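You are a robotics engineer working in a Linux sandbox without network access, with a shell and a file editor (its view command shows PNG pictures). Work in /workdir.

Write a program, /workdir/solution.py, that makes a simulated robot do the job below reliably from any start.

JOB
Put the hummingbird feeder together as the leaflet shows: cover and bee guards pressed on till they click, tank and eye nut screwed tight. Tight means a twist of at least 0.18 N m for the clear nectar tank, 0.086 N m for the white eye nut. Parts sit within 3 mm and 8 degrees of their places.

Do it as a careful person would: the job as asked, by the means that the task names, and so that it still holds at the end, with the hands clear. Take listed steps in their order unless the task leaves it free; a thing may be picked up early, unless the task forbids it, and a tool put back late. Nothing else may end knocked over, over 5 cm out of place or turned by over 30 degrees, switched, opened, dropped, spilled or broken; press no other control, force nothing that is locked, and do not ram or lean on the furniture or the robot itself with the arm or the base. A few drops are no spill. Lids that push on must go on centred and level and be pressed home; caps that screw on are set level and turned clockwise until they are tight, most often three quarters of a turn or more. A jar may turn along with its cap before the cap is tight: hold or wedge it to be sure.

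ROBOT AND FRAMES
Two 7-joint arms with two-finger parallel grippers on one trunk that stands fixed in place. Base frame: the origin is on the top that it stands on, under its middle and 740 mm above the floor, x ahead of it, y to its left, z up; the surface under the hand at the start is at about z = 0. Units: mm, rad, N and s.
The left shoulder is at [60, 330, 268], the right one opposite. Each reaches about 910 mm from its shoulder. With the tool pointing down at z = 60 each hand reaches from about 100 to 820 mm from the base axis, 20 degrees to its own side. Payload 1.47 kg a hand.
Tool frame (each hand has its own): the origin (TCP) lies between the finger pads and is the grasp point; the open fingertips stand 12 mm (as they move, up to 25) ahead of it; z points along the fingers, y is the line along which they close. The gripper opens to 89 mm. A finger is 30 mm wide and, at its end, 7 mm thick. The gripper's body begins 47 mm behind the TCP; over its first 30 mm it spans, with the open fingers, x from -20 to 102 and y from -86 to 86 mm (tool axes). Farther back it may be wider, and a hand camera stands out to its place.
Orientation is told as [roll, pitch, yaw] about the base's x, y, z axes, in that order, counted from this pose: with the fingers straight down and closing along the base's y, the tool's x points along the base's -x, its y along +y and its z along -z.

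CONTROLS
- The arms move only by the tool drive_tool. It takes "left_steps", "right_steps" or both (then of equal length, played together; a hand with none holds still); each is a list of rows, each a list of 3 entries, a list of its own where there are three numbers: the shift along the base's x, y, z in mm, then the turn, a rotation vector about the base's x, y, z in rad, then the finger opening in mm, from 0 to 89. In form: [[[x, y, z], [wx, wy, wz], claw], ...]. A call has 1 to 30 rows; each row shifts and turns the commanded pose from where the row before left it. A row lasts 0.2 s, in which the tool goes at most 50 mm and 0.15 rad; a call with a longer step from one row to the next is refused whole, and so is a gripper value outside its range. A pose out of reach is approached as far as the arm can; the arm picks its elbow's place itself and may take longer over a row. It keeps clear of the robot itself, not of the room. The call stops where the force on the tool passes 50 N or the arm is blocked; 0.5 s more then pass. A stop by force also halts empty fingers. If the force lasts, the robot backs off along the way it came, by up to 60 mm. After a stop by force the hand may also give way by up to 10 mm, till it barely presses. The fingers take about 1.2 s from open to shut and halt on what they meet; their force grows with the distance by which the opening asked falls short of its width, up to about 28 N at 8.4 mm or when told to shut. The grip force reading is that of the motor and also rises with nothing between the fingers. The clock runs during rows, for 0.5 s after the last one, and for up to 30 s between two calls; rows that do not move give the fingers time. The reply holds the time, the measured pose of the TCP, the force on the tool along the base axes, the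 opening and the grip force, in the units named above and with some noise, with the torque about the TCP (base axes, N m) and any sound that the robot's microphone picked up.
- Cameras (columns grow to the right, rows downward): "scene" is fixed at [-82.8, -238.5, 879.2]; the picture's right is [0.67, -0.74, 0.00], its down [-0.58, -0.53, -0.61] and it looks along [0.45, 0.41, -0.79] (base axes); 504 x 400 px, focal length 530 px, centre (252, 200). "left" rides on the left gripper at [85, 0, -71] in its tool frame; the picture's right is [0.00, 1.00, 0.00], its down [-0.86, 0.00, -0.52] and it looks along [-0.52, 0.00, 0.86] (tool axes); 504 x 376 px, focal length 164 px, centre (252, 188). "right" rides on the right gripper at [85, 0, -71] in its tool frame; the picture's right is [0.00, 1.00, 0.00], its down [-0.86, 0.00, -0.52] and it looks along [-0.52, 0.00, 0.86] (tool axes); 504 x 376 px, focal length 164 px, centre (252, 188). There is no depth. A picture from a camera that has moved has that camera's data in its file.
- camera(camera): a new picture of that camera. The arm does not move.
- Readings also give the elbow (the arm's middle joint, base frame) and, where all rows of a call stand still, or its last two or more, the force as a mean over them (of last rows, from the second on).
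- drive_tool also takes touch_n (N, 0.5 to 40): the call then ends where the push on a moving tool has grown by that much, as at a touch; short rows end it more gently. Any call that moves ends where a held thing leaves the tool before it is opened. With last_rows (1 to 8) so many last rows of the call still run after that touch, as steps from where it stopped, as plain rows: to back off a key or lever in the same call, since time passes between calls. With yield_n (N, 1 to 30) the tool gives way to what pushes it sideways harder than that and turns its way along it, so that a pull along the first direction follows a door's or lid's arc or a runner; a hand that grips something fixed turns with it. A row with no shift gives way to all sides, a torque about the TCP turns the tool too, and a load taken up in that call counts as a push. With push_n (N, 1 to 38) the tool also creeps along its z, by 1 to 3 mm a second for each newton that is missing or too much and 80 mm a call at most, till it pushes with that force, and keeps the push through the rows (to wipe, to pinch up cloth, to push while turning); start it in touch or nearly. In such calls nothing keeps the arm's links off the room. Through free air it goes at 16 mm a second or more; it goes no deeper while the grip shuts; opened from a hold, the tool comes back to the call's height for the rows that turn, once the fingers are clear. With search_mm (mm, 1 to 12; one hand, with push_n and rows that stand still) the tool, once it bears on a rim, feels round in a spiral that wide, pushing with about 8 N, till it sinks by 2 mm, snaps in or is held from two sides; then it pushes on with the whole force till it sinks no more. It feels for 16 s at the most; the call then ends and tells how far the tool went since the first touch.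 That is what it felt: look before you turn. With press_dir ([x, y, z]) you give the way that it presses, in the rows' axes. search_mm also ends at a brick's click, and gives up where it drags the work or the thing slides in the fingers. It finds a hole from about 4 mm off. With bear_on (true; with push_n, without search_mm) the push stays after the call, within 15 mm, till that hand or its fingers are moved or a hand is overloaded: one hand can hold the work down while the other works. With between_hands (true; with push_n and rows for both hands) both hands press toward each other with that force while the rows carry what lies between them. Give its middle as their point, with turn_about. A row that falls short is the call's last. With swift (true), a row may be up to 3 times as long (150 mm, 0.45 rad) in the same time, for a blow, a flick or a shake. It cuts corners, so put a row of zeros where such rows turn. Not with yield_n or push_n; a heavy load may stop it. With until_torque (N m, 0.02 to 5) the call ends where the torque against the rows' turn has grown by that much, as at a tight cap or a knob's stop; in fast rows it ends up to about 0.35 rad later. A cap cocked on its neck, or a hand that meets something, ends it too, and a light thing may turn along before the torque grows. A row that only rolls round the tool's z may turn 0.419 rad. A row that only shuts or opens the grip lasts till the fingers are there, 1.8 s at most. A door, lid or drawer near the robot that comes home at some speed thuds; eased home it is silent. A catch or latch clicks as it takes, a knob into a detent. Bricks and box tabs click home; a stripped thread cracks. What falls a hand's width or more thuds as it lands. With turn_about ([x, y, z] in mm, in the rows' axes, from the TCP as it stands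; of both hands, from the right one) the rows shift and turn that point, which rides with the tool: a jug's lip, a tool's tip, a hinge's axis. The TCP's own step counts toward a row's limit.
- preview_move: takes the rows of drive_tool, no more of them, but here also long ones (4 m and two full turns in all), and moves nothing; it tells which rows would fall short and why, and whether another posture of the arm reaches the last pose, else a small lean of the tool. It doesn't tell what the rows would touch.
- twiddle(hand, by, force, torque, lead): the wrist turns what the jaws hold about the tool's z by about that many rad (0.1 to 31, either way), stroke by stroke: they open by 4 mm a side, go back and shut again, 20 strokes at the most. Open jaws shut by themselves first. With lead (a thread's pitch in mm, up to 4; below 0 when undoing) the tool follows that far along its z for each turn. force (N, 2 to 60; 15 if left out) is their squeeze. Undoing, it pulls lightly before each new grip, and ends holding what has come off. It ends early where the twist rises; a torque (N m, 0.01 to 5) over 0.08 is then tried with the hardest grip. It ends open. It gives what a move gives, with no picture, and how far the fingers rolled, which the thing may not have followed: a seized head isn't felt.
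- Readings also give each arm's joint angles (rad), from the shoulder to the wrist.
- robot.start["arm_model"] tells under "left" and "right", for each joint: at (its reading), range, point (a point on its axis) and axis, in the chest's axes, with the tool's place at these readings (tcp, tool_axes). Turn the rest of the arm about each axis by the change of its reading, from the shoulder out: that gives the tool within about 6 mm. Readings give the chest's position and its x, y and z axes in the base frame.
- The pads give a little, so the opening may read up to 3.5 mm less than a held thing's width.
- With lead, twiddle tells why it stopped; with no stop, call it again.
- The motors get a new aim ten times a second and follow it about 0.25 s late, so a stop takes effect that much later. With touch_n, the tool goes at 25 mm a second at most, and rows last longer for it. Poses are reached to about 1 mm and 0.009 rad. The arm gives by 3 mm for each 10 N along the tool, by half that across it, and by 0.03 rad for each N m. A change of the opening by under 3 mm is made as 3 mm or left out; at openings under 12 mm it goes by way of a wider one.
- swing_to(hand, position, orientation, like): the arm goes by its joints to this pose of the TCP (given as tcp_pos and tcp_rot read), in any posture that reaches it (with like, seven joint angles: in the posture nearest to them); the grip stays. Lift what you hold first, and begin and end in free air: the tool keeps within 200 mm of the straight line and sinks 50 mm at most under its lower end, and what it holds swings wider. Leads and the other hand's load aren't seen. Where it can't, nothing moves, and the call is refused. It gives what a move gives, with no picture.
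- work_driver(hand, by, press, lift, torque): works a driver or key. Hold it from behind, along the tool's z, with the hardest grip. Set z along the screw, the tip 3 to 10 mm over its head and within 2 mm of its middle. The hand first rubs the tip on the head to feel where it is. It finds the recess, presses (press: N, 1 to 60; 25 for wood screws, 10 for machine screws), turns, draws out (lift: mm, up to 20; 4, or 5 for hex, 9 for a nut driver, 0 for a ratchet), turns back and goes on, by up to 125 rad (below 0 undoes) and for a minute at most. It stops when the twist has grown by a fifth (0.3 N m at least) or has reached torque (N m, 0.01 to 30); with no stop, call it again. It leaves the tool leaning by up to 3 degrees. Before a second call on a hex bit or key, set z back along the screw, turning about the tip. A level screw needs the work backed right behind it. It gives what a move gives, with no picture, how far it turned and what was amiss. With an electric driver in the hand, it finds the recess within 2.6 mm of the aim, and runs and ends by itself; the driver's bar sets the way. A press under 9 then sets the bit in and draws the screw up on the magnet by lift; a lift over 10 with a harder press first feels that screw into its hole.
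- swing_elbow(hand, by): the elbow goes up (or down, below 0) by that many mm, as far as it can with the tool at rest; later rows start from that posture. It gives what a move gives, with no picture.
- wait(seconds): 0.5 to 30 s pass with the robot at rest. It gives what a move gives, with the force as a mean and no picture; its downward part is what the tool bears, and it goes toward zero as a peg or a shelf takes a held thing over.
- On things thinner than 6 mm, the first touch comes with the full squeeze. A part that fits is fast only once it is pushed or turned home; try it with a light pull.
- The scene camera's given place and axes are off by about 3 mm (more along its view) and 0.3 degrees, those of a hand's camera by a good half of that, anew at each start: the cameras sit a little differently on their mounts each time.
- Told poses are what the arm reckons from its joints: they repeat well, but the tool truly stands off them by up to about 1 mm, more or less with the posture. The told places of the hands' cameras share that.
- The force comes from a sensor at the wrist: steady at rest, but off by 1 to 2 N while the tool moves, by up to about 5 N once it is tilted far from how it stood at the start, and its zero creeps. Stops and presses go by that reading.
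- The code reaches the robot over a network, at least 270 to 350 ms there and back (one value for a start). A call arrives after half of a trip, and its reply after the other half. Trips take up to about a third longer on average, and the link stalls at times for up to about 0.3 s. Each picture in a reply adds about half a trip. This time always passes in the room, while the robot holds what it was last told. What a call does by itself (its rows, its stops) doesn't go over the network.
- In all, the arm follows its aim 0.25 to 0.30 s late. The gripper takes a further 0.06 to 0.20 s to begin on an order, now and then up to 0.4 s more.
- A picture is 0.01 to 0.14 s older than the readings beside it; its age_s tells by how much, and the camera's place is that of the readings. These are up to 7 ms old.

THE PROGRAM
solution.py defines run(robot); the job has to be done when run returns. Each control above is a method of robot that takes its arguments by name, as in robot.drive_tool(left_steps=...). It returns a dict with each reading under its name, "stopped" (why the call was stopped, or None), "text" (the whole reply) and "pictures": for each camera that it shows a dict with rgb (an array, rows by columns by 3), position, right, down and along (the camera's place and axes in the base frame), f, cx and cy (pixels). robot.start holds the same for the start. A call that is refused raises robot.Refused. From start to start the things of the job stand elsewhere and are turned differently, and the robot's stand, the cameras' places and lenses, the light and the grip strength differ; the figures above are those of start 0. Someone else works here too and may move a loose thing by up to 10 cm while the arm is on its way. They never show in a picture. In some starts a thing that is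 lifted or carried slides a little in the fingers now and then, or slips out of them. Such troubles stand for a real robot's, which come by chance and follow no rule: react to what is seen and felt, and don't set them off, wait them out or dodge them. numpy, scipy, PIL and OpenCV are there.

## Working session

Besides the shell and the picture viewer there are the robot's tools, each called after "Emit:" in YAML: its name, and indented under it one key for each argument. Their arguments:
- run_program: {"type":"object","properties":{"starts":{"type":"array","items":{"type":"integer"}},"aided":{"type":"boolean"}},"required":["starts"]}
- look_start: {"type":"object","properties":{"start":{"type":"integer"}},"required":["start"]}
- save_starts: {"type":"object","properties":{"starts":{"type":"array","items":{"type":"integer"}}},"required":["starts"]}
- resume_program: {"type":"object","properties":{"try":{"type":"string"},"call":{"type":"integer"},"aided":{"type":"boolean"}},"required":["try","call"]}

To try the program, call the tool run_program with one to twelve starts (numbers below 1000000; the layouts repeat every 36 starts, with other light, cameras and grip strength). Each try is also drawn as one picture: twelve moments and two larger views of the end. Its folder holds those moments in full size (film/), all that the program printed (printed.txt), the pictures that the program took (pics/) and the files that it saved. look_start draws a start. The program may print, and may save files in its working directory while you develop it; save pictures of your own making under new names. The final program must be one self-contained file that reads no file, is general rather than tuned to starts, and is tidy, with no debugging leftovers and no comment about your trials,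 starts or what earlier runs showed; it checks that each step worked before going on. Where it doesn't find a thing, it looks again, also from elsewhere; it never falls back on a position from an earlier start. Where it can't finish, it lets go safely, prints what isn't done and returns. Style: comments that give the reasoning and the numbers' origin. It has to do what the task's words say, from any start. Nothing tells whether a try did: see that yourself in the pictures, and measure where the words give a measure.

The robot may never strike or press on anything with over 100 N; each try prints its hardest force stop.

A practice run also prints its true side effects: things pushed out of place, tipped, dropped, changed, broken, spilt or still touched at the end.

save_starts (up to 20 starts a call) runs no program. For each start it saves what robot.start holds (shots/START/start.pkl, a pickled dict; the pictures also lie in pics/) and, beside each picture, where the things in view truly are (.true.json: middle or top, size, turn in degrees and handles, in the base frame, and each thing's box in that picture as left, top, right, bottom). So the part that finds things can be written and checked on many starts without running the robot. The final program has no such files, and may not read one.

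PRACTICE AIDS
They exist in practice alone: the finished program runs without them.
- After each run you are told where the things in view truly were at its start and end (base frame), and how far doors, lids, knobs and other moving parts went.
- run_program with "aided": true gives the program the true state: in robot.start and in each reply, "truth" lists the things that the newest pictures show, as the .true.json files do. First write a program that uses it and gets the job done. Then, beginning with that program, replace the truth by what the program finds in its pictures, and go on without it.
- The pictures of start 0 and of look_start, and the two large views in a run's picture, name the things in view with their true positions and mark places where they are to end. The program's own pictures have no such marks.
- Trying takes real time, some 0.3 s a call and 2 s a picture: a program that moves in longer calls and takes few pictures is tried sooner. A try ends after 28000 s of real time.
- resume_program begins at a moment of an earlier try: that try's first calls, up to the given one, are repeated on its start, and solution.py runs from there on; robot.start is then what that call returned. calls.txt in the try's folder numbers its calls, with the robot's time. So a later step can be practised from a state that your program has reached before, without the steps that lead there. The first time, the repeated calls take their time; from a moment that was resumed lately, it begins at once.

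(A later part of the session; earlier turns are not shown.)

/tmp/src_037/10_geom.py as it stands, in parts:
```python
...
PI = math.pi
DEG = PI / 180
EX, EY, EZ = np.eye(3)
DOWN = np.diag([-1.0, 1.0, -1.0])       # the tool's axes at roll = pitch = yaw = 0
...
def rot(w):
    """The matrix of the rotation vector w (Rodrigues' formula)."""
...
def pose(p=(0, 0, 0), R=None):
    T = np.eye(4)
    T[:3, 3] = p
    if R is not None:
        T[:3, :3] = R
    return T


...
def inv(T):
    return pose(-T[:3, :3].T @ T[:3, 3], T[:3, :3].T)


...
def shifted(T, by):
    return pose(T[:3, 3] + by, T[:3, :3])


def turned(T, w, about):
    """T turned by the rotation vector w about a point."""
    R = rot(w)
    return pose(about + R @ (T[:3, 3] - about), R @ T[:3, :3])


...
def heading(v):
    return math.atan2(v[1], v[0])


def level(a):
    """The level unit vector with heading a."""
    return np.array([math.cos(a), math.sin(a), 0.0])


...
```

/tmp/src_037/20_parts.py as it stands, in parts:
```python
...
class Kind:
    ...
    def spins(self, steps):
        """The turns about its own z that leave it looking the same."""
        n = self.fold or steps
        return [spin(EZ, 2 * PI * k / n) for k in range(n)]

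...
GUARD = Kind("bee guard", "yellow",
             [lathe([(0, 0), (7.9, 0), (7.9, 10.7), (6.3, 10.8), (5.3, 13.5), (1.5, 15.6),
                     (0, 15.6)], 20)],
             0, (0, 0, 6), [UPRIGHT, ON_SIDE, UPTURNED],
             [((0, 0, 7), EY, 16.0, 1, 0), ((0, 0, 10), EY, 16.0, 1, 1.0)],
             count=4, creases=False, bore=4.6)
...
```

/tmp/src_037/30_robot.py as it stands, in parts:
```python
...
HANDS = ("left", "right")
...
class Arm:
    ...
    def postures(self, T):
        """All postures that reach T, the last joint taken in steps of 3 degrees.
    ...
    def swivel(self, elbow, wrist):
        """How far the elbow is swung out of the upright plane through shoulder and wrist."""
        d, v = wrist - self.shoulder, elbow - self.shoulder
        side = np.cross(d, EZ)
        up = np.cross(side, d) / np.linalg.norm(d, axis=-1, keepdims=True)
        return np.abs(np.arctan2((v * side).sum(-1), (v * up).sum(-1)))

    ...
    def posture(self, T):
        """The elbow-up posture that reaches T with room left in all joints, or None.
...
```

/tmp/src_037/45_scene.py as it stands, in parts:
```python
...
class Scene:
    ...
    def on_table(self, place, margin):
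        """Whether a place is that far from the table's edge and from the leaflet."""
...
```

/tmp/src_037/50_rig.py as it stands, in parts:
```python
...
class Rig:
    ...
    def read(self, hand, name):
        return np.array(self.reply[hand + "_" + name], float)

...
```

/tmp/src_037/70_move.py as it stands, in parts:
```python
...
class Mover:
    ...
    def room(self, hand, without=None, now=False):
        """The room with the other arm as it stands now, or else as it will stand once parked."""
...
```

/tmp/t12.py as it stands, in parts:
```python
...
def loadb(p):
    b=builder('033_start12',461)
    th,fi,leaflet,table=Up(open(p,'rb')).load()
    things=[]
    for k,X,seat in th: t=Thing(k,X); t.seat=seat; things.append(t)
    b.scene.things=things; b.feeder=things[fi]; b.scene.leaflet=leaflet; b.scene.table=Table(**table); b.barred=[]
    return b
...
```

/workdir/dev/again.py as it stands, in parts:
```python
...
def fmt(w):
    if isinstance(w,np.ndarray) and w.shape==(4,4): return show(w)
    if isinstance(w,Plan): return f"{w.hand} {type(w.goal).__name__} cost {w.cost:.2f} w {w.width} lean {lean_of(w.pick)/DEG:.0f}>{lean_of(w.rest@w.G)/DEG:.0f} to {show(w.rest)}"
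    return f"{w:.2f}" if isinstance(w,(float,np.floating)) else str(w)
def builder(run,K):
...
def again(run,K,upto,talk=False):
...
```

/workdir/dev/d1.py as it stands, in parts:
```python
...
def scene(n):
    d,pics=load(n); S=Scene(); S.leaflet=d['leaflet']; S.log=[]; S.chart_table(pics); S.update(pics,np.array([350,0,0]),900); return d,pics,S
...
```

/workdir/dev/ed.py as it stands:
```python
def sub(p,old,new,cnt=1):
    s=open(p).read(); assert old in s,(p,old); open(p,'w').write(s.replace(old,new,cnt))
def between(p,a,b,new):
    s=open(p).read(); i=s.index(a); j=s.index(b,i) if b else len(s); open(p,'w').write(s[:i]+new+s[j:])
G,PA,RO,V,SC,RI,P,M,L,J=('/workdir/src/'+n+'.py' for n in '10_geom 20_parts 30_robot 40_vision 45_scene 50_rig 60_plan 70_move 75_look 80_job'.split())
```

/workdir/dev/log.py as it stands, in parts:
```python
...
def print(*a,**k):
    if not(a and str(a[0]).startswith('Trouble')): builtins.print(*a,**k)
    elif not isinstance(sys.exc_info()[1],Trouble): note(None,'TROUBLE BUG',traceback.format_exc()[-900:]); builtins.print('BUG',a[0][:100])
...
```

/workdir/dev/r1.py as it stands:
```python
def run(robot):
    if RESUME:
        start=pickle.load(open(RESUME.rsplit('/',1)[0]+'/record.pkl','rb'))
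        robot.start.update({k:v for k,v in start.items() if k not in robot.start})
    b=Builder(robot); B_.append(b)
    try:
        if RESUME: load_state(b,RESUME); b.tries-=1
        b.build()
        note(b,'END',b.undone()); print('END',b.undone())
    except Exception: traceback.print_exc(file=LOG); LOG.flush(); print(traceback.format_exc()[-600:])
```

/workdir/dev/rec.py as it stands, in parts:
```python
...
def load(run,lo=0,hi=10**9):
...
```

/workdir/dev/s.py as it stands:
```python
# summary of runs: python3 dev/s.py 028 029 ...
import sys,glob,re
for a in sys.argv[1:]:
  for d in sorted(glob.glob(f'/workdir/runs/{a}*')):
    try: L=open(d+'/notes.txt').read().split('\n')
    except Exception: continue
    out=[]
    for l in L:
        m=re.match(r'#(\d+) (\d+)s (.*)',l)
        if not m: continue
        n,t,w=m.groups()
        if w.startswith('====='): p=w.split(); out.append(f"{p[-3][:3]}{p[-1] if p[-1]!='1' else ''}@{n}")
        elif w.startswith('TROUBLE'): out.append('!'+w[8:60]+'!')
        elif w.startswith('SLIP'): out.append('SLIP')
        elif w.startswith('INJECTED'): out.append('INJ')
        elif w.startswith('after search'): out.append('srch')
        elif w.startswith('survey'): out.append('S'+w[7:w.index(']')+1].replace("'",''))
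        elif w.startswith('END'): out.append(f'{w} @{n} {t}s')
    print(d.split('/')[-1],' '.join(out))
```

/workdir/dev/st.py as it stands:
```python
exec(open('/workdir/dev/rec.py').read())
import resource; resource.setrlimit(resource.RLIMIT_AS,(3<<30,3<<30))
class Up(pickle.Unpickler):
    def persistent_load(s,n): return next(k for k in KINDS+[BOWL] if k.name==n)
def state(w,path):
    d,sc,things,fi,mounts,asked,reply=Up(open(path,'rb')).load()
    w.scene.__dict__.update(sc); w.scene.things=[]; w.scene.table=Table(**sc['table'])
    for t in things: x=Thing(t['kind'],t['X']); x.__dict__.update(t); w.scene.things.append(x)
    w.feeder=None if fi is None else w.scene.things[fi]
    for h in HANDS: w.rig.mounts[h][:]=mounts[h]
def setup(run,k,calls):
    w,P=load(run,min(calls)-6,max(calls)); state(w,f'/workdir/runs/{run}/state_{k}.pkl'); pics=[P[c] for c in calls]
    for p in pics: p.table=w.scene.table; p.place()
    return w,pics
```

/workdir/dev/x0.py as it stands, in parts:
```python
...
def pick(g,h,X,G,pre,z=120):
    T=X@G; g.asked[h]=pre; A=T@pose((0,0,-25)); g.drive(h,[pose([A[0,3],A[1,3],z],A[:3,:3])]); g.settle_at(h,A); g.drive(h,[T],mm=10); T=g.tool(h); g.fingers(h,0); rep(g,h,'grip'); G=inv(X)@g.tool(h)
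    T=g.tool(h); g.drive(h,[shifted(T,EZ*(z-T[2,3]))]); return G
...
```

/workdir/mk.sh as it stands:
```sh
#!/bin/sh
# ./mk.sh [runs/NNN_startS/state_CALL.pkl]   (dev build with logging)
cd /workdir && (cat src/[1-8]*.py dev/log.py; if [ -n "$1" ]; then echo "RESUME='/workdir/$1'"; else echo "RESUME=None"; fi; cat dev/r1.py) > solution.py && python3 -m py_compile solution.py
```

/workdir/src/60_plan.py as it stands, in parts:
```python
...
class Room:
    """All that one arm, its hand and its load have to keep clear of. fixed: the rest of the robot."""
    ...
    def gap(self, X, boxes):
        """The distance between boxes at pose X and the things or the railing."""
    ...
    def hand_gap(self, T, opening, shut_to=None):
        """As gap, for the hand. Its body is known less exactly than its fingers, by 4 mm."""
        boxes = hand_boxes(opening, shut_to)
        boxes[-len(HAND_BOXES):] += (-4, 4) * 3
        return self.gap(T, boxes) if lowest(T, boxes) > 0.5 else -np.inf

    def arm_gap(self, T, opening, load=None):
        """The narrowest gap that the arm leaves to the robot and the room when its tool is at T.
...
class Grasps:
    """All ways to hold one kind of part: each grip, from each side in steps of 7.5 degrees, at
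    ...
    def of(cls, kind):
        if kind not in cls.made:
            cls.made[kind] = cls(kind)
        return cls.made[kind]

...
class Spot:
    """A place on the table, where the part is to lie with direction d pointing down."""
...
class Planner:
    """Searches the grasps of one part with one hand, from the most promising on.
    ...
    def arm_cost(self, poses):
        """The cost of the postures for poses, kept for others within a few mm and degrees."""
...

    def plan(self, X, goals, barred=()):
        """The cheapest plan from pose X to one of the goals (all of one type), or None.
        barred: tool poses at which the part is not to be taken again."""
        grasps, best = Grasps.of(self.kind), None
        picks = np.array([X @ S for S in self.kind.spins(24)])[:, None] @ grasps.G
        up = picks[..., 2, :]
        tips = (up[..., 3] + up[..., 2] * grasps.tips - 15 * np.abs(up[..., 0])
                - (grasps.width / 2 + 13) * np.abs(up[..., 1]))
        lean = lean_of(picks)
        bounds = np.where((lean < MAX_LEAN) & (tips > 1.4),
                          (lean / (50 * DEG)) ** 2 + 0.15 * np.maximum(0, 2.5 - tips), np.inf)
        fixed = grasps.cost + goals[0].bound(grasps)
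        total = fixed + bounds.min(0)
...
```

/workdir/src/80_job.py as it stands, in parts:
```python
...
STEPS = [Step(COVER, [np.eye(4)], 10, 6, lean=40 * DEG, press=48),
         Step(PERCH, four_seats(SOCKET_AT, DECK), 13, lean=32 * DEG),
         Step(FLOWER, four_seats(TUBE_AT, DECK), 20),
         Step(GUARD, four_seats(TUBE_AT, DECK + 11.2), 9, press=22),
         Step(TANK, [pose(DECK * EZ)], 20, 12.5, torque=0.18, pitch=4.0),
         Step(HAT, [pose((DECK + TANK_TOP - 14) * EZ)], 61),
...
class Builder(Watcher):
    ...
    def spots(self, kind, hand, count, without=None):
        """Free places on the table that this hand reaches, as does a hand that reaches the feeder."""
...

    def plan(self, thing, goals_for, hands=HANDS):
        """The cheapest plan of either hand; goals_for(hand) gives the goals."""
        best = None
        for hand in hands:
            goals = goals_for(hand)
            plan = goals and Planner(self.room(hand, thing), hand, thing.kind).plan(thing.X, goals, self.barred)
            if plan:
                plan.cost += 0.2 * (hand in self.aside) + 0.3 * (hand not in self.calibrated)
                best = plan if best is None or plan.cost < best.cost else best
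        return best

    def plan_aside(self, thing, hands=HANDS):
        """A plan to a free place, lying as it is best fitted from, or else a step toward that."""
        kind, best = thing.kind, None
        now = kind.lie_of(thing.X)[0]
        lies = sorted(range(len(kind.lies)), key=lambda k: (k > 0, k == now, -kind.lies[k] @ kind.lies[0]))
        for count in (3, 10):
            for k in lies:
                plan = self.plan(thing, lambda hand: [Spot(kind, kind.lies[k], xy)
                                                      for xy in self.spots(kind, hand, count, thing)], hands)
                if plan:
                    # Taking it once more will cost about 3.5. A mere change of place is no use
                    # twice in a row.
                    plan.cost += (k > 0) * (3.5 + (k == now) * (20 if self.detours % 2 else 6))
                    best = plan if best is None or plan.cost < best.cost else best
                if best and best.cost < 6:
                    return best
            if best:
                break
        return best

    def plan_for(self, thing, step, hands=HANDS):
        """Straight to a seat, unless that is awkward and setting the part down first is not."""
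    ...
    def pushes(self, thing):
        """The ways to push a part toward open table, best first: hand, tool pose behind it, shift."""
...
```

```bash
cd /workdir; cat > /tmp/t12c.py <<'E'
__name__='x'; exec(open('/tmp/t12.py').read())
b=loadb('/tmp/b_12.pkl'); things=b.scene.things
g=[t for t in things if t.kind is GUARD and t.seat is None][0]
hand='right'; P=Planner(b.room(hand,g),hand,GUARD); arm=P.arm
T=pose((102.8,-424.3,30.4),Rotation.from_euler('xyz',(0,-0.65,1.84)).as_matrix()@DOWN)
print(T, heading(T[:3,2])/DEG, heading(T[:3,0])/DEG)
print(P.room.hand_gap(T,28,16),P.room.arm_gap(T,28),P.arm_cost([T]),arm.posture(T))
q,e,w=arm.postures(T); sw=arm.swivel(e,w)
for i in np.argsort(sw)[:8]: print(q[i],sw[i]/DEG)
print(arm.limits)
for t in P.room.things:
    r=Room(arm,P.room.fixed,[],None); r.things=[t]; r.middles=np.array([t.middle]); r.radii=np.array([t.kind.radius])
    gp=r.hand_gap(T,28,16)
    if gp<30: print(t.kind.name,gp)
b0=builder('033_start12',461); print(b0.rig.arms['right'].shoulder)
for y in range(-150,-100,3):
    X=pose((101,-415,0),rot(EZ*y*DEG)); P=Planner(b.room(hand,g),hand,GUARD)
    p=P.plan(X,[Spot(GUARD,GUARD.lies[0],xy) for xy in b.spots(GUARD,hand,3,g)]); print(y,p and (fmt(p),heading(p.pick[:3,2])/DEG,P.room.hand_gap(p.pick,28,16),arm.posture(p.pick)))
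E
python3 /tmp/t12c.py; grep -n "dri r" runs/033_start12/log.txt | sed -n '1p' >/dev/null; python3 - <<'E'
exec(open('/workdir/dev/again.py').read())
f=open('/workdir/runs/033_start12/record.pkl','rb'); pickle.load(f)
for i in range(502): c,r=pickle.load(f)
print(r['right_joint angles'])
E
```

```text
[[   0.21   -0.96   -0.16  102.8 ]
 [  -0.77   -0.27    0.58 -424.3 ]
 [  -0.61    0.     -0.8    30.4 ]
 [   0.      0.      0.      1.  ]] 105.42423430407148 -74.57576569592854
1.8137264251708984 40.124848065471014 0.25697457829068954 [-1.11 -0.19 -0.13  2.96  0.02  1.01  0.05]
[2.03 0.19 3.02 2.96 0.02 1.01 0.05] 1.335313237727206
[-1.11 -0.19 -0.13  2.96  0.02  1.01  0.05] 1.335313237727206
[-1.39 -0.19  0.17  2.96  0.09  1.01 -0.  ] 1.8134673344056802
[ 1.76  0.19 -2.97  2.96  0.09  1.01 -0.  ] 1.8134673344056802
[ 2.28  0.2   2.74  2.96 -0.04  1.01  0.1 ] 4.476582358870032
[-0.86 -0.2  -0.4   2.96 -0.04  1.01  0.1 ] 4.476582358870032
[-1.64 -0.2   0.45  2.96  0.15  1.02 -0.05] 4.987585490834047
[ 1.5   0.2  -2.69  2.96  0.15  1.02 -0.05] 4.987585490834047
[[-3.05  3.05]
 [-2.02  2.06]
 [-3.05  3.05]
 [-0.05  3.16]
 [-3.05  3.05]
 [-1.66  3.11]
 [-3.05  3.05]]
wooden block 11.15449333190918
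arm's foot 1.8137264251708984
[  60.1 -330.   267.9]
-150 ('right Spot cost 3.96 w 16.0 lean 38>38 to [ 380.  -500.     0.5] yaw 150 tilt 0', 105.0, 1.5946025848388672, array([-1.12, -0.18, -0.12,  2.96,  0.03,  1.01,  0.05]))
-147 ('right Spot cost 3.95 w 16.0 lean 38>38 to [ 380.  -500.     0.5] yaw 150 tilt 0', 108.00000000000001, 2.3110923767089844, array([-1.33, -0.18,  0.14,  2.96,  0.07,  1.02, -0.  ]))
-144 None
-141 None
-138 None
-135 ('right Spot cost 3.96 w 16.0 lean 38>38 to [ 380.  -500.     0.5] yaw 150 tilt 0', 104.99999999999997, 1.5946025848388672, array([-1.12, -0.18, -0.12,  2.96,  0.03,  1.01,  0.05]))
-132 ('right Spot cost 3.95 w 16.0 lean 38>38 to [ 380.  -500.     0.5] yaw 150 tilt 0', 107.99999999999997, 2.3110923767089844, array([-1.33, -0.18,  0.14,  2.96,  0.07,  1.02, -0.  ]))
-129 None
-126 None
-123 None
-120 ('right Spot cost 3.96 w 16.0 lean 38>38 to [ 380.  -500.     0.5] yaw 150 tilt 0', 104.99999999999999, 1.5946025848388672, array([-1.12, -0.18, -0.12,  2.96,  0.03,  1.01,  0.05]))
-117 ('right Spot cost 3.95 w 16.0 lean 38>38 to [ 380.  -500.     0.5] yaw 150 tilt 0', 107.99999999999997, 2.3110923767089844, array([-1.33, -0.18,  0.14,  2.96,  0.07,  1.02, -0.  ]))
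-114 None
-111 None
-108 None
-105 ('right Spot cost 3.96 w 16.0 lean 38>38 to [ 380.  -500.     0.5] yaw 150 tilt 0', 104.99999999999999, 1.5946025848388672, array([-1.12, -0.18, -0.12,  2.96,  0.03,  1.01,  0.05]))
-102 ('right Spot cost 3.95 w 16.0 lean 38>38 to [ 380.  -500.     0.5] yaw 150 tilt 0', 107.99999999999999, 2.3110923767089844, array([-1.33, -0.18,  0.14,  2.96,  0.07,  1.02, -0.  ]))
[-0.904, -0.197, -0.36, 2.965, -0.028, 1.011, 0.084]
```

```bash
cd /workdir; cat > /tmp/t12d.py <<'E'
__name__='x'; exec(open('/tmp/t12.py').read())
b=loadb('/tmp/b_12.pkl'); things=b.scene.things
g=[t for t in things if t.kind is GUARD and t.seat is None][0]
hand='right'; P=Planner(b.room(hand,g),hand,GUARD); arm=P.arm
X=pose((101,-415,0),rot(EZ*-150*DEG))
p=P.plan(X,[Spot(GUARD,GUARD.lies[0],xy) for xy in b.spots(GUARD,hand,3,g)])
for a in range(-12,30,2):
    T=turned(p.pick,a*DEG*EZ,X[:3,3]) if False else X@pose((0,0,0),rot(EZ*a*DEG))@inv(X)@p.pick
    q,e,w=arm.postures(T); sw=arm.swivel(e,w); ok=np.abs(q[:,2])<PI/2
    i=np.argsort(np.where(ok,sw,9))[0] if len(q) else None
    print(round(heading(T[:3,2])/DEG),round(P.room.hand_gap(T,28,16),1),round(P.room.arm_gap(T,28),1),None if i is None else (q[i],round(sw[i]/DEG)))
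E
python3 /tmp/t12d.py
```

```text
93 -1.9 39.5 (array([-1.44, -0.19,  0.09,  2.97,  0.14,  1.01,  0.05]), 1)
95 -1.2 39.8 (array([-1.39, -0.19,  0.06,  2.97,  0.12,  1.01,  0.05]), 1)
97 -0.8 40.0 (array([-1.33, -0.19,  0.02,  2.97,  0.1 ,  1.01,  0.05]), 0)
99 -0.1 40.2 (array([-1.28, -0.18, -0.01,  2.97,  0.09,  1.01,  0.05]), 0)
101 0.6 40.3 (array([-1.23, -0.18, -0.04,  2.96,  0.07,  1.01,  0.05]), 0)
103 1.1 40.4 (array([-1.18, -0.18, -0.08,  2.96,  0.05,  1.01,  0.05]), 1)
105 1.6 40.5 (array([-1.12, -0.18, -0.12,  2.96,  0.03,  1.01,  0.05]), 1)
107 2.1 40.5 (array([-1.07, -0.18, -0.15,  2.96,  0.01,  1.01,  0.05]), 2)
109 1.5 40.5 (array([-1.3 , -0.18,  0.12,  2.96,  0.06,  1.02, -0.  ]), 1)
111 -0.8 40.5 (array([-1.25, -0.18,  0.08,  2.96,  0.04,  1.02, -0.  ]), 1)
113 -1.1 40.4 (array([-1.19, -0.18,  0.05,  2.96,  0.02,  1.02, -0.  ]), 0)
115 -1.3 40.3 (array([-1.14, -0.18,  0.01,  2.96,  0.01,  1.02, -0.  ]), 0)
117 -1.3 40.2 (array([-1.09, -0.18, -0.02,  2.96, -0.01,  1.02, -0.  ]), 0)
119 -1.5 40.0 (array([-1.03, -0.18, -0.06,  2.96, -0.03,  1.02, -0.  ]), 1)
121 -1.2 39.8 (array([-0.98, -0.18, -0.1 ,  2.96, -0.05,  1.02, -0.  ]), 1)
123 -1.0 39.6 (array([-0.93, -0.18, -0.13,  2.96, -0.07,  1.02, -0.  ]), 1)
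125 -0.8 39.3 (array([-1.16, -0.18,  0.14,  2.96, -0.02,  1.01, -0.05]), 1)
127 -1.1 39.0 (array([-1.1 , -0.18,  0.11,  2.96, -0.04,  1.01, -0.05]), 1)
129 -1.3 38.7 (array([-1.05, -0.18,  0.07,  2.96, -0.05,  1.01, -0.05]), 1)
131 -1.5 38.4 (array([-1.  , -0.18,  0.03,  2.96, -0.07,  1.01, -0.05]), 0)
133 -1.3 38.0 (array([-0.95, -0.19, -0.  ,  2.97, -0.09,  1.01, -0.05]), 0)
```

```bash
cd /workdir; cat > /tmp/t12e.py <<'E'
__name__='x'; exec(open('/tmp/t12.py').read())
b=loadb('/tmp/b_12.pkl'); things=b.scene.things
g=[t for t in things if t.kind is GUARD and t.seat is None][0]
hand='right'; P=Planner(b.room(hand,g),hand,GUARD); arm=P.arm
def per(T,o,s):
    out={}
    for t in P.room.things:
        r=Room(arm,P.room.fixed,[],None); r.things=[t]; r.middles=np.array([t.middle]); r.radii=np.array([t.kind.radius])
        gp=r.hand_gap(T,o,s)
        if gp<10: out[t.kind.name[-5:]]=round(gp,1)
    return out
X=pose((101,-415,0),rot(EZ*-150*DEG))
p=P.plan(X,[Spot(GUARD,GUARD.lies[0],xy) for xy in b.spots(GUARD,hand,3,g)])
for a in range(-12,30,4):
    T=X@pose((0,0,0),rot(EZ*a*DEG))@inv(X)@p.pick; print(round(heading(T[:3,2])/DEG),per(T,28,16))
room=P.room; least=min(room.gap(g.X,GUARD.box),3)-1; print(least)
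for k in range(24):
    way=75*level(k*PI/12)
    ok=all(room.gap(shifted(g.X, way * n / 5), GUARD.box) > least for n in range(1, 6))
    print(k*15,b.scene.on_table(g.middle+way,GUARD.radius+15),ok,len(list(P.pushes(g.X,way))) if ok else '')
E
python3 /tmp/t12e.py
```

```text
93 {' foot': -1.9}
97 {' foot': -0.8}
101 {' foot': 0.6}
105 {' foot': 1.6}
109 {'block': 1.5, ' foot': 2.5}
113 {'block': -1.1, ' foot': 3.2}
117 {'block': -1.3, ' foot': 3.3}
121 {'block': -1.2, ' foot': 2.7}
125 {'block': -0.8, ' foot': 2.0}
129 {'block': -1.3, ' foot': 1.0}
133 {'block': -1.3, ' foot': -0.3}
2
0 True True 0
15 True True 0
30 True True 0
45 True True 0
60 True True 0
75 True False 
90 True False 
105 True False 
120 True False 
135 True False 
150 True False 
165 True False 
180 True True 0
195 True True 0
210 True True 0
225 True True 0
240 True True 0
255 True True 0
270 True True 0
285 True True 0
300 True True 0
315 True True 0
330 True True 0
345 True True 0
```

```bash
cd /workdir; grep -n "def spins" -A12 src/20_parts.py; python3 - <<'E'
exec(open('dev/ed.py').read())
sub(P,'''    def plan(self, X, goals, barred=()):
        """The cheapest plan from pose X to one of the goals (all of one type), or None.
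        barred: tool poses at which the part is not to be taken again."""
        grasps, best = Grasps.of(self.kind), None
        picks = np.array([X @ S for S in self.kind.spins(24)])[:, None] @ grasps.G''','''    def plan(self, X, goals, barred=(), sides=24):
        """The cheapest plan from pose X to one of the goals (all of one type), or None.
        barred: tool poses at which the part is not to be taken again.
        sides: from how many sides a round part is tried."""
        grasps, best = Grasps.of(self.kind), None
        picks = np.array([X @ S for S in self.kind.spins(sides)])[:, None] @ grasps.G''')
sub(J,'''    def plan(self, thing, goals_for, hands=HANDS):''','''    def plan(self, thing, goals_for, hands=HANDS, sides=24):''')
sub(J,'''            plan = goals and Planner(self.room(hand, thing), hand, thing.kind).plan(thing.X, goals, self.barred)
''','''            planner = Planner(self.room(hand, thing), hand, thing.kind)
            plan = goals and planner.plan(thing.X, goals, self.barred, sides)
''')
sub(J,'''        for count in (3, 10):
            for k in lies:
                plan = self.plan(thing, lambda hand: [Spot(kind, kind.lies[k], xy)
                                                      for xy in self.spots(kind, hand, count, thing)], hands)
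''','''        for count, sides in ((3, 24), (10, 96)):        # in a tight corner a few degrees matter
            for k in lies:
                def goals_for(hand):
                    return [Spot(kind, kind.lies[k], xy) for xy in self.spots(kind, hand, count, thing)]

                plan = self.plan(thing, goals_for, hands, sides)
''')
E
cat > /tmp/t12f.py <<'E'
__name__='x'; exec(open('/tmp/t12.py').read())
b=loadb('/tmp/b_12.pkl'); things=b.scene.things
g=[t for t in things if t.kind is GUARD and t.seat is None][0]
for y in range(-150,-135,3):
  for dx,dy in ((0,0),(-1,1),(1,0)):
    g.X=pose((101+dx,-415+dy,0),rot(EZ*y*DEG)); t=time.time()
    p=b.plan_for(g,STEPS[3]); print(y,p and fmt(p),round(time.time()-t,1))
E
python3 /tmp/t12f.py
```

```text
66:    def spins(self, steps):
67-        """The turns about its own z that leave it looking the same."""
68-        n = self.fold or steps
69-        return [spin(EZ, 2 * PI * k / n) for k in range(n)]
70-
71-    def turn_between(self, X, Y):
72-        """The angle by which two of its poses differ to the eye."""
73-        if self.fold == 0:
74-            return angle_between(X[:3, 2], Y[:3, 2])
75-        return min(norm(rotvec(inv(X) @ Y @ S)) for S in self.spins(1))
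76-
77-    def lie_of(self, X):
78-        """The index of the way of lying nearest to pose X, and the angle to it."""
-150 right Spot cost 3.96 w 16.0 lean 38>38 to [ 380.  -500.     0.5] yaw 150 tilt 0 2.3
-150 right Spot cost 3.97 w 16.0 lean 38>38 to [ 380.  -500.     0.5] yaw 150 tilt 0 12.3
-150 right Spot cost 3.95 w 16.0 lean 38>38 to [ 380.  -500.     0.5] yaw 150 tilt 0 2.0
-147 right Spot cost 3.95 w 16.0 lean 38>38 to [ 380.  -500.     0.5] yaw 150 tilt 0 2.1
-147 right Spot cost 3.99 w 16.0 lean 38>38 to [ 380.  -500.     0.5] yaw -30 tilt 0 2.0
-147 right Spot cost 3.94 w 16.0 lean 38>38 to [ 380.  -500.     0.5] yaw 150 tilt 0 2.0
-144 right Spot cost 3.95 w 16.0 lean 38>38 to [ 380.  -500.     0.5] yaw 150 tilt 0 12.4
-144 right Spot cost 4.01 w 16.0 lean 38>38 to [ 380.  -500.     0.5] yaw 150 tilt 0 12.6
-144 right Spot cost 3.95 w 16.0 lean 38>38 to [ 380.  -500.     0.5] yaw 150 tilt 0 12.3
-141 right Spot cost 3.95 w 16.0 lean 38>38 to [ 380.  -500.     0.5] yaw 150 tilt 0 12.6
-141 None 25.8
-141 right Spot cost 3.95 w 16.0 lean 38>38 to [ 380.  -500.     0.5] yaw 150 tilt 0 12.7
-138 right Spot cost 3.95 w 16.0 lean 38>38 to [ 380.  -500.     0.5] yaw 150 tilt 0 12.9
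-138 None 26.2
-138 right Spot cost 4.02 w 16.0 lean 38>38 to [ 380.  -500.     0.5] yaw -30 tilt 0 2.3
```

```bash
cd /workdir; ./mk.sh; cp -r src /tmp/src_040
```

```text
(no output)
```

Emit:
run_program:
  starts: [38,48,70,44,45,53]

```text
start 38: the program ran to its end; ended at 1518 s after 886 calls; force stops 0; side effects: none; picture: runs/040_start38/film.png
truly, at the start (base frame, mm): feeder basin middle [477.0, 253.0, 12.0], turned 166.0 degrees; green perch middle [332.0, 218.0, 8.0], turned 92.0 degrees; white feeder flower middle [305.0, 310.0, 6.0], turned 127.0 degrees; green perch middle [171.0, -28.0, 8.0], turned 57.0 degrees; white feeder flower middle [495.0, 62.0, 6.0], turned -56.0 degrees; green perch middle [288.0, -106.0, 12.0], turned -130.0 degrees; white feeder flower middle [358.0, -82.0, 6.0], turned 66.0 degrees; green perch middle [125.0, 159.0, 8.0], turned 21.0 degrees; white feeder flower middle [201.0, -212.0, 6.0], turned 70.0 degrees; red rain hat middle [568.0, 516.0, 15.0], turned 93.0 degrees; green ant moat middle [391.0, 716.0, 11.0], turned 44.0 degrees; feeder cover middle [74.0, 499.0, 16.0], turned 82.0 degrees; yellow bee guard middle [383.0, 139.0, 8.0], turned 171.0 degrees; yellow bee guard middle [325.0, 39.0, 8.0], turned -37.0 degrees; yellow bee guard middle [432.0, 14.0, 8.0], turned 54.0 degrees; yellow bee guard middle [578.0, -111.0, 8.0], turned -19.0 degrees
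truly, at the end (base frame, mm): green perch middle [454.0, 334.0, 29.0], turned 94.0 degrees; white feeder flower middle [414.0, 242.0, 34.0], turned 111.0 degrees; green perch middle [371.0, 238.0, 29.0], turned -176.0 degrees; white feeder flower middle [464.0, 197.0, 34.0], turned -86.0 degrees; green perch middle [551.0, 251.0, 29.0], turned 4.0 degrees; green perch middle [467.0, 154.0, 29.0], turned -86.0 degrees; red rain hat middle [461.0, 244.0, 151.0], turned 52.0 degrees; green ant moat middle [461.0, 245.0, 177.0], turned -25.0 degrees; feeder cover middle [461.0, 244.0, 32.0], turned 4.0 degrees; white eye nut middle [461.0, 244.0, 209.0], turned 62.0 degrees; drying block middle [440.0, 625.0, 11.0], turned -90.0 degrees; honey biscuit box middle [315.0, -875.0, 20.0], turned 0.0 degrees; guava sweet box middle [180.0, -875.0, 17.0], turned 0.0 degrees
END []

start 48: the program ran to its end; ended at 1795 s after 988 calls; force stops 0; side effects: none; picture: runs/040_start48/film.png
truly, at the start (base frame, mm): feeder basin middle [452.0, -209.0, 12.0], turned 80.0 degrees; green perch middle [476.0, -408.0, 8.0], turned 9.0 degrees; white feeder flower middle [300.0, -729.0, 6.0], turned -88.0 degrees; green perch middle [338.0, -553.0, 8.0], turned -111.0 degrees; white feeder flower middle [231.0, -731.0, 6.0], turned -10.0 degrees; green perch middle [461.0, -654.0, 8.0], turned -159.0 degrees; white feeder flower middle [313.0, -344.0, 6.0], turned -157.0 degrees; green perch middle [324.0, -266.0, 8.0], turned 141.0 degrees; white feeder flower middle [382.0, -393.0, 6.0], turned 126.0 degrees; red rain hat middle [484.0, -24.0, 15.0], turned -70.0 degrees; green ant moat middle [358.0, -36.0, 11.0], turned 145.0 degrees;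 feeder cover middle [196.0, -88.0, 16.0], turned -36.0 degrees; yellow bee guard middle [302.0, -673.0, 8.0], turned -164.0 degrees; yellow bee guard middle [157.0, -306.0, 8.0], turned -17.0 degrees; yellow bee guard middle [101.0, -415.0, 8.0], turned -130.0 degrees; clear nectar tank middle [161.0, 192.0, 27.0], turned 8.0 degrees
truly, at the end (base frame, mm): feeder basin middle [431.0, -211.0, 12.0], turned 42.0 degrees; green perch middle [411.0, -123.0, 29.0], turned 103.0 degrees; white feeder flower middle [477.0, -201.0, 34.0], turned 12.0 degrees; green perch middle [451.0, -299.0, 29.0], turned -77.0 degrees; green perch middle [343.0, -230.0, 29.0], turned -167.0 degrees; white feeder flower middle [385.0, -221.0, 34.0], turned -168.0 degrees; green perch middle [519.0, -191.0, 29.0], turned 13.0 degrees; white feeder flower middle [441.0, -254.0, 34.0], turned 66.0 degrees; red rain hat middle [431.0, -211.0, 151.0], turned -119.0 degrees; green ant moat middle [430.0, -211.0, 177.0], turned 96.0 degrees; feeder cover middle [431.0, -211.0, 32.0], turned -167.0 degrees; yellow bee guard middle [421.0, -166.0, 47.0], turned -174.0 degrees; yellow bee guard middle [386.0, -221.0, 47.0], turned -25.0 degrees; yellow bee guard middle [476.0, -201.0, 47.0], turned -33.0 degrees; yellow bee guard middle [441.0, -256.0, 47.0], turned -133.0 degrees; clear nectar tank middle [431.0, -211.0, 114.0], turned -97.0 degrees
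END []

start 70: the program ran to its end; ended at 2022 s after 1070 calls; force stops 0; side effects: none; picture: runs/040_start70/film.png
truly, at the start (base frame, mm): feeder basin middle [345.0, -72.0, 12.0], turned 96.0 degrees; green perch middle [378.0, 57.0, 8.0], turned 20.0 degrees; green perch middle [459.0, -35.0, 8.0], turned 132.0 degrees; white feeder flower middle [217.0, -76.0, 6.0], turned -12.0 degrees; green perch middle [349.0, -273.0, 8.0], turned -31.0 degrees; white feeder flower middle [409.0, -518.0, 6.0], turned 119.0 degrees; green perch middle [440.0, -414.0, 8.0], turned -42.0 degrees; white feeder flower middle [436.0, -204.0, 6.0], turned -92.0 degrees; red rain hat middle [384.0, 168.0, 15.0], turned -11.0 degrees; green ant moat middle [238.0, 299.0, 11.0], turned 120.0 degrees; feeder cover middle [162.0, 105.0, 16.0], turned -79.0 degrees; yellow bee guard middle [513.0, -329.0, 8.0], turned 42.0 degrees; yellow bee guard middle [330.0, -196.0, 8.0], turned 103.0 degrees; yellow bee guard middle [163.0, -241.0, 8.0], turned -23.0 degrees; yellow bee guard middle [456.0, -261.0, 8.0], turned 8.0 degrees; clear nectar tank middle [569.0, 309.0, 27.0], turned 178.0 degrees
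truly, at the end (base frame, mm): green perch middle [302.0, -152.0, 29.0], turned -121.0 degrees; white feeder flower middle [324.0, -114.0, 34.0], turned 166.0 degrees; green perch middle [425.0, -120.0, 29.0], turned -31.0 degrees; white feeder flower middle [307.0, -52.0, 34.0], turned -140.0 degrees; green perch middle [394.0, 3.0, 29.0], turned 59.0 degrees; green perch middle [270.0, -28.0, 29.0], turned 149.0 degrees; white feeder flower middle [387.0, -99.0, 34.0], turned -103.0 degrees; red rain hat middle [347.0, -74.0, 151.0], turned -88.0 degrees; green ant moat middle [347.0, -74.0, 177.0], turned 20.0 degrees; feeder cover middle [348.0, -74.0, 32.0], turned 149.0 degrees; yellow bee guard middle [324.0, -114.0, 47.0], turned -60.0 degrees; yellow bee guard middle [387.0, -98.0, 47.0], turned 45.0 degrees; yellow bee guard middle [308.0, -51.0, 47.0], turned -42.0 degrees; clear nectar tank middle [348.0, -74.0, 114.0], turned 1.0 degrees; white eye nut middle [348.0, -74.0, 209.0], turned -147.0 degrees
END []

start 44: the program ran to its end; ended at 1844 s after 1031 calls; force stops 0; side effects: none; picture: runs/040_start44/film.png
truly, at the start (base frame, mm): feeder basin middle [306.0, 157.0, 12.0], turned -96.0 degrees; green perch middle [255.0, 26.0, 8.0], turned -19.0 degrees; white feeder flower middle [413.0, 56.0, 6.0], turned 158.0 degrees; green perch middle [310.0, -48.0, 8.0], turned -123.0 degrees; white feeder flower middle [285.0, -165.0, 6.0], turned -110.0 degrees; green perch middle [158.0, 85.0, 8.0], turned 163.0 degrees; white feeder flower middle [73.0, -169.0, 6.0], turned -103.0 degrees; green perch middle [41.0, -98.0, 8.0], turned -53.0 degrees; white feeder flower middle [219.0, -187.0, 6.0], turned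 -178.0 degrees; red rain hat middle [424.0, 375.0, 15.0], turned -92.0 degrees; feeder cover middle [212.0, 345.0, 16.0], turned -88.0 degrees; yellow bee guard middle [222.0, -34.0, 8.0], turned -33.0 degrees; yellow bee guard middle [366.0, -197.0, 8.0], turned 154.0 degrees; yellow bee guard middle [320.0, -291.0, 8.0], turned 8.0 degrees; yellow bee guard middle [353.0, 25.0, 8.0], turned -129.0 degrees; clear nectar tank middle [219.0, 511.0, 27.0], turned 145.0 degrees
truly, at the end (base frame, mm): green perch middle [370.0, 90.0, 29.0], turned -45.0 degrees; white feeder flower middle [273.0, 122.0, 34.0], turned 152.0 degrees; green perch middle [242.0, 217.0, 29.0], turned 135.0 degrees; green perch middle [370.0, 217.0, 29.0], turned 45.0 degrees; green perch middle [243.0, 90.0, 29.0], turned -135.0 degrees; white feeder flower middle [274.0, 185.0, 34.0], turned -80.0 degrees; red rain hat middle [306.0, 154.0, 151.0], turned 178.0 degrees; green ant moat middle [306.0, 154.0, 177.0], turned 100.0 degrees; feeder cover middle [306.0, 154.0, 32.0], turned 135.0 degrees; yellow bee guard middle [274.0, 186.0, 47.0], turned 145.0 degrees; yellow bee guard middle [274.0, 121.0, 47.0], turned 169.0 degrees; clear nectar tank middle [306.0, 154.0, 114.0], turned 14.0 degrees; white eye nut middle [306.0, 154.0, 209.0], turned -154.0 degrees; drying block middle [340.0, 525.0, 11.0], turned -90.0 degrees; honey biscuit box middle [215.0, -975.0, 20.0], turned 0.0 degrees
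END []

start 45: the program ran to its end; ended at 1639 s after 941 calls; force stops 0; side effects: none; picture: runs/040_start45/film.png
truly, at the start (base frame, mm): feeder basin middle [381.0, -9.0, 12.0], turned 180.0 degrees; green perch middle [388.0, -244.0, 8.0], turned 33.0 degrees; white feeder flower middle [406.0, -160.0, 6.0], turned 109.0 degrees; green perch middle [393.0, -385.0, 8.0], turned -147.0 degrees; white feeder flower middle [616.0, -275.0, 6.0], turned -130.0 degrees; green perch middle [518.0, -39.0, 8.0], turned 59.0 degrees; white feeder flower middle [70.0, -217.0, 6.0], turned -129.0 degrees; green perch middle [313.0, -274.0, 13.0], turned -111.0 degrees; white feeder flower middle [561.0, -338.0, 6.0], turned 102.0 degrees; red rain hat middle [470.0, 236.0, 15.0], turned -107.0 degrees; green ant moat middle [359.0, 410.0, 11.0], turned -78.0 degrees; feeder cover middle [283.0, 208.0, 16.0], turned -90.0 degrees; yellow bee guard middle [584.0, -419.0, 8.0], turned -70.0 degrees; yellow bee guard middle [449.0, -230.0, 8.0], turned -86.0 degrees; yellow bee guard middle [333.0, -117.0, 8.0], turned -148.0 degrees; yellow bee guard middle [345.0, -195.0, 8.0], turned 175.0 degrees
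truly, at the end (base frame, mm): feeder basin middle [389.0, 3.0, 12.0], turned 43.0 degrees; green perch middle [472.0, -30.0, 29.0], turned -22.0 degrees; green perch middle [356.0, -80.0, 29.0], turned -112.0 degrees; red rain hat middle [388.0, 3.0, 151.0], turned 125.0 degrees; green ant moat middle [389.0, 3.0, 177.0], turned 124.0 degrees; feeder cover middle [389.0, 3.0, 32.0], turned 158.0 degrees; clear nectar tank middle [389.0, 3.0, 114.0], turned 127.0 degrees; white eye nut middle [389.0, 3.0, 209.0], turned -64.0 degrees
END []

start 53: the program ran to its end; ended at 1814 s after 940 calls; force stops 0; side effects: none; picture: runs/040_start53/film.png
truly, at the start (base frame, mm): feeder basin middle [385.0, -65.0, 12.0], turned -100.0 degrees; green perch middle [387.0, -421.0, 8.0], turned 51.0 degrees; white feeder flower middle [469.0, -347.0, 6.0], turned 101.0 degrees; green perch middle [380.0, -536.0, 8.0], turned -166.0 degrees; white feeder flower middle [505.0, -582.0, 6.0], turned 171.0 degrees; green perch middle [408.0, -200.0, 8.0], turned -179.0 degrees; white feeder flower middle [513.0, -171.0, 6.0], turned 11.0 degrees; green perch middle [229.0, -540.0, 10.0], turned 58.0 degrees; white feeder flower middle [532.0, -515.0, 6.0], turned 115.0 degrees; red rain hat middle [607.0, 31.0, 15.0], turned 51.0 degrees; green ant moat middle [321.0, 145.0, 11.0], turned -118.0 degrees; feeder cover middle [190.0, -18.0, 16.0], turned -107.0 degrees; yellow bee guard middle [457.0, -479.0, 8.0], turned -72.0 degrees; yellow bee guard middle [530.0, -368.0, 8.0], turned -90.0 degrees; yellow bee guard middle [149.0, -379.0, 8.0], turned -133.0 degrees; yellow bee guard middle [515.0, -334.0, 8.0], turned -160.0 degrees
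truly, at the end (base frame, mm): feeder basin middle [393.0, -68.0, 12.0], turned -124.0 degrees; green perch middle [482.0, -51.0, 29.0], turned 11.0 degrees; white feeder flower middle [348.0, -75.0, 34.0], turned 119.0 degrees; green perch middle [376.0, 21.0, 29.0], turned 101.0 degrees; white feeder flower middle [400.0, -112.0, 34.0], turned 136.0 degrees; green perch middle [305.0, -85.0, 29.0], turned -169.0 degrees; green perch middle [410.0, -156.0, 29.0], turned -79.0 degrees; red rain hat middle [393.0, -68.0, 151.0], turned 31.0 degrees; feeder cover middle [393.0, -68.0, 32.0], turned -79.0 degrees; yellow bee guard middle [402.0, -113.0, 47.0], turned -153.0 degrees; yellow bee guard middle [348.0, -76.0, 47.0], turned -17.0 degrees; clear nectar tank middle [393.0, -68.0, 114.0], turned 44.0 degrees; white eye nut middle [473.0, 226.0, 9.0], turned -19.0 degrees; perch rack middle [288.0, -452.0, 10.0], turned -91.0 degrees
END ['1 x eye nut not fitted']
```

```bash
cd /workdir; python3 dev/s.py 040 | cut -c1-260
```

```text
040_start38 S[] cov@44 per@98 per@160 per2@183 per@215 per@245 flo@279 flo@311 flo@347 flo@382 gua@408 gua@441 gua@483 gua@521 tan@553 tan2@581 hat@643 moa@680 nut@709 nut2@736 nut3@762 END [] @886 1841s
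040_start44 S[] cov@45 per@102 per@137 per@169 per@200 flo@257 flo@291 flo@323 flo@350 gua@382 gua@416 gua@464 gua@509 tan@554 tan2@584 tan3@624 hat@685 moa@717 moa2@742 nut@777 nut2@809 nut3@847 nut4@882 END [] @1031 2078s
040_start45 S[] cov@44 per@97 per@129 per@156 per2@184 per@212 flo@242 flo@269 flo@305 flo@355 gua@386 gua@436 gua@480 gua@529 tan@569 tan2@599 hat@664 moa@698 nut@726 nut2@764 nut3@800 END [] @941 2091s
040_start48 S[] cov@45 per@100 per@157 per@188 per@224 flo@256 flo@285 flo@315 flo@345 gua@372 gua2@397 gua@431 gua@459 gua2@512 gua@555 tan@590 tan2@673 tan3@703 hat@770 moa@798 nut@831 nut2@859 END [] @988 2081s
040_start53 S[] cov@44 per@99 per@132 per@165 SLIP per@206 per2@234 flo@271 flo@302 flo@330 flo@361 gua@395 gua@431 gua@460 gua2@488 gua@539 !the bee guard has slipped out! gua2@562 gua3@588 tan@625 tan2@655 hat@733 moa@766 nut@802 nut2@829 !the eye nut has sl
040_start70 S[] cov@47 per@103 per@134 per@165 SLIP per@195 flo@223 flo@253 flo@281 !the flower has slipped out! flo2@306 flo3@334 SLIP flo4@369 flo5@402 flo6@439 flo@473 gua@507 gua@536 gua@580 gua@632 tan@680 tan2@714 hat@775 moa@806 nut@837 nut2@864 nut3@89
```

```bash
cd /workdir; grep -n "eye nut try 1$" runs/040_start53/notes.txt | head -2; awk '/===== eye nut try 1$/{f=1} f' runs/040_start53/notes.txt | cut -c1-200 | head -120
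```

```text
203:#802 1298s ===== eye nut try 1
#802 1298s ===== eye nut try 1
#802 1303s plan eye nut [169.9 224.   14.1] yaw 12.0 tilt 103.2 left Spot cost 11.17 w 22.2 lean 32>32 to [598. 270.  14.]
#808 1313s inspect eye nut True [169.6 223.8  14.1] yaw 12.1 tilt 103.1 (0.41, 0.97, 2) 19
#808 1314s plan eye nut [169.6 223.8  14.1] yaw 12.1 tilt 103.1 left Spot cost 11.17 w 22.2 lean 32>32 to [598. 270.  14.]
#819 1329s held eye nut [-0.28  0.27  0.34] [-0.06  0.72 -0.01] moved 0.40 found 1.00 0.99
#829 1346s ===== eye nut try 2
#829 1348s plan eye nut [598.5 270.3  14. ] yaw -119.8 tilt 102.9 left Spot cost 4.68 w 29.4 lean 43>42 to [585. 285.   3.]
#841 1365s inspect eye nut True [595.9 270.   14.1] yaw 60.0 tilt 102.8 (0.8, 0.93, 2) 19
#841 1366s plan eye nut [595.9 270.   14.1] yaw 60.0 tilt 102.8 left Spot cost 4.68 w 29.4 lean 43>42 to [585. 285.   3.]
#861 1388s TROUBLE the eye nut has slipped out
#866 1397s ===== eye nut try 3
#866 1398s plan eye nut [467.  206.4  16.8] yaw -16.9 tilt 105.5 None
#871 1407s plan eye nut [464.8 206.7  14.1] yaw -19.2 tilt 103.1 None
#871 1417s TROUBLE there is no way to take the eye nut
#871 1417s ===== eye nut try 4
#871 1420s plan eye nut [464.8 206.7  14.1] yaw -19.2 tilt 103.1 None
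#877 1440s plan eye nut [465.3 206.6  14.1] yaw -18.7 tilt 103.0 None
#877 1450s TROUBLE there is no way to take the eye nut
#877 1450s ===== eye nut try 5
#877 1453s plan eye nut [465.3 206.6  14.1] yaw -18.7 tilt 103.0 None
#883 1476s plan eye nut [465.3 206.8  14.1] yaw -19.1 tilt 103.0 None
#883 1485s TROUBLE there is no way to take the eye nut
#883 1485s ===== eye nut try 6
#883 1488s plan eye nut [465.3 206.8  14.1] yaw -19.1 tilt 103.0 None
#888 1508s plan eye nut [464.4 206.8  14. ] yaw -19.4 tilt 102.4 None
#888 1518s TROUBLE there is no way to take the eye nut
#888 1518s ===== eye nut try 7
#888 1521s plan eye nut [464.4 206.8  14. ] yaw -19.4 tilt 102.4 None
#893 1539s plan eye nut [465.  206.7  14.1] yaw -19.1 tilt 103.2 None
#893 1549s TROUBLE there is no way to take the eye nut
#893 1549s ===== eye nut try 8
#893 1552s plan eye nut [465.  206.7  14.1] yaw -19.1 tilt 103.2 None
#898 1574s plan eye nut [464.6 206.8  14.1] yaw -19.4 tilt 103.1 None
#898 1584s TROUBLE there is no way to take the eye nut
#898 1584s ===== eye nut try 9
#898 1587s plan eye nut [464.6 206.8  14.1] yaw -19.4 tilt 103.1 None
#904 1611s plan eye nut [465.3 206.5  14.1] yaw -18.9 tilt 102.9 None
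#904 1620s TROUBLE there is no way to take the eye nut
#904 1620s ===== eye nut try 10
#904 1623s plan eye nut [465.3 206.5  14.1] yaw -18.9 tilt 102.9 None
#910 1647s plan eye nut [465.3 206.6  14.1] yaw -19.0 tilt 103.0 None
#910 1658s TROUBLE there is no way to take the eye nut
#910 1658s ===== eye nut try 11
#910 1664s plan eye nut [465.3 206.6  14.1] yaw -19.0 tilt 103.0 None
#915 1687s plan eye nut [464.6 206.4  14.1] yaw -19.1 tilt 102.9 None
#915 1700s TROUBLE there is no way to take the eye nut
#915 1700s ===== eye nut try 12
#915 1705s plan eye nut [464.6 206.4  14.1] yaw -19.1 tilt 102.9 None
#920 1728s plan eye nut [464.9 206.5  14.1] yaw -19.1 tilt 103.2 None
#920 1740s TROUBLE there is no way to take the eye nut
#920 1740s ===== eye nut try 13
#920 1746s plan eye nut [464.9 206.5  14.1] yaw -19.1 tilt 103.2 None
#925 1769s plan eye nut [465.  206.9  14.1] yaw -19.0 tilt 103.1 None
#925 1780s TROUBLE there is no way to take the eye nut
#925 1780s ===== eye nut try 14
#925 1785s plan eye nut [465.  206.9  14.1] yaw -19.0 tilt 103.1 None
#931 1810s plan eye nut [465.2 206.6  14.1] yaw -18.8 tilt 103.1 None
#931 1823s TROUBLE there is no way to take the eye nut
#931 1823s ===== eye nut try 15
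#931 1828s plan eye nut [465.2 206.6  14.1] yaw -18.8 tilt 103.1 None
#937 1853s plan eye nut [465.  206.7  14.1] yaw -19.4 tilt 103.0 None
#937 1865s TROUBLE there is no way to take the eye nut
#940 1883s END ['1 x eye nut not fitted']
```

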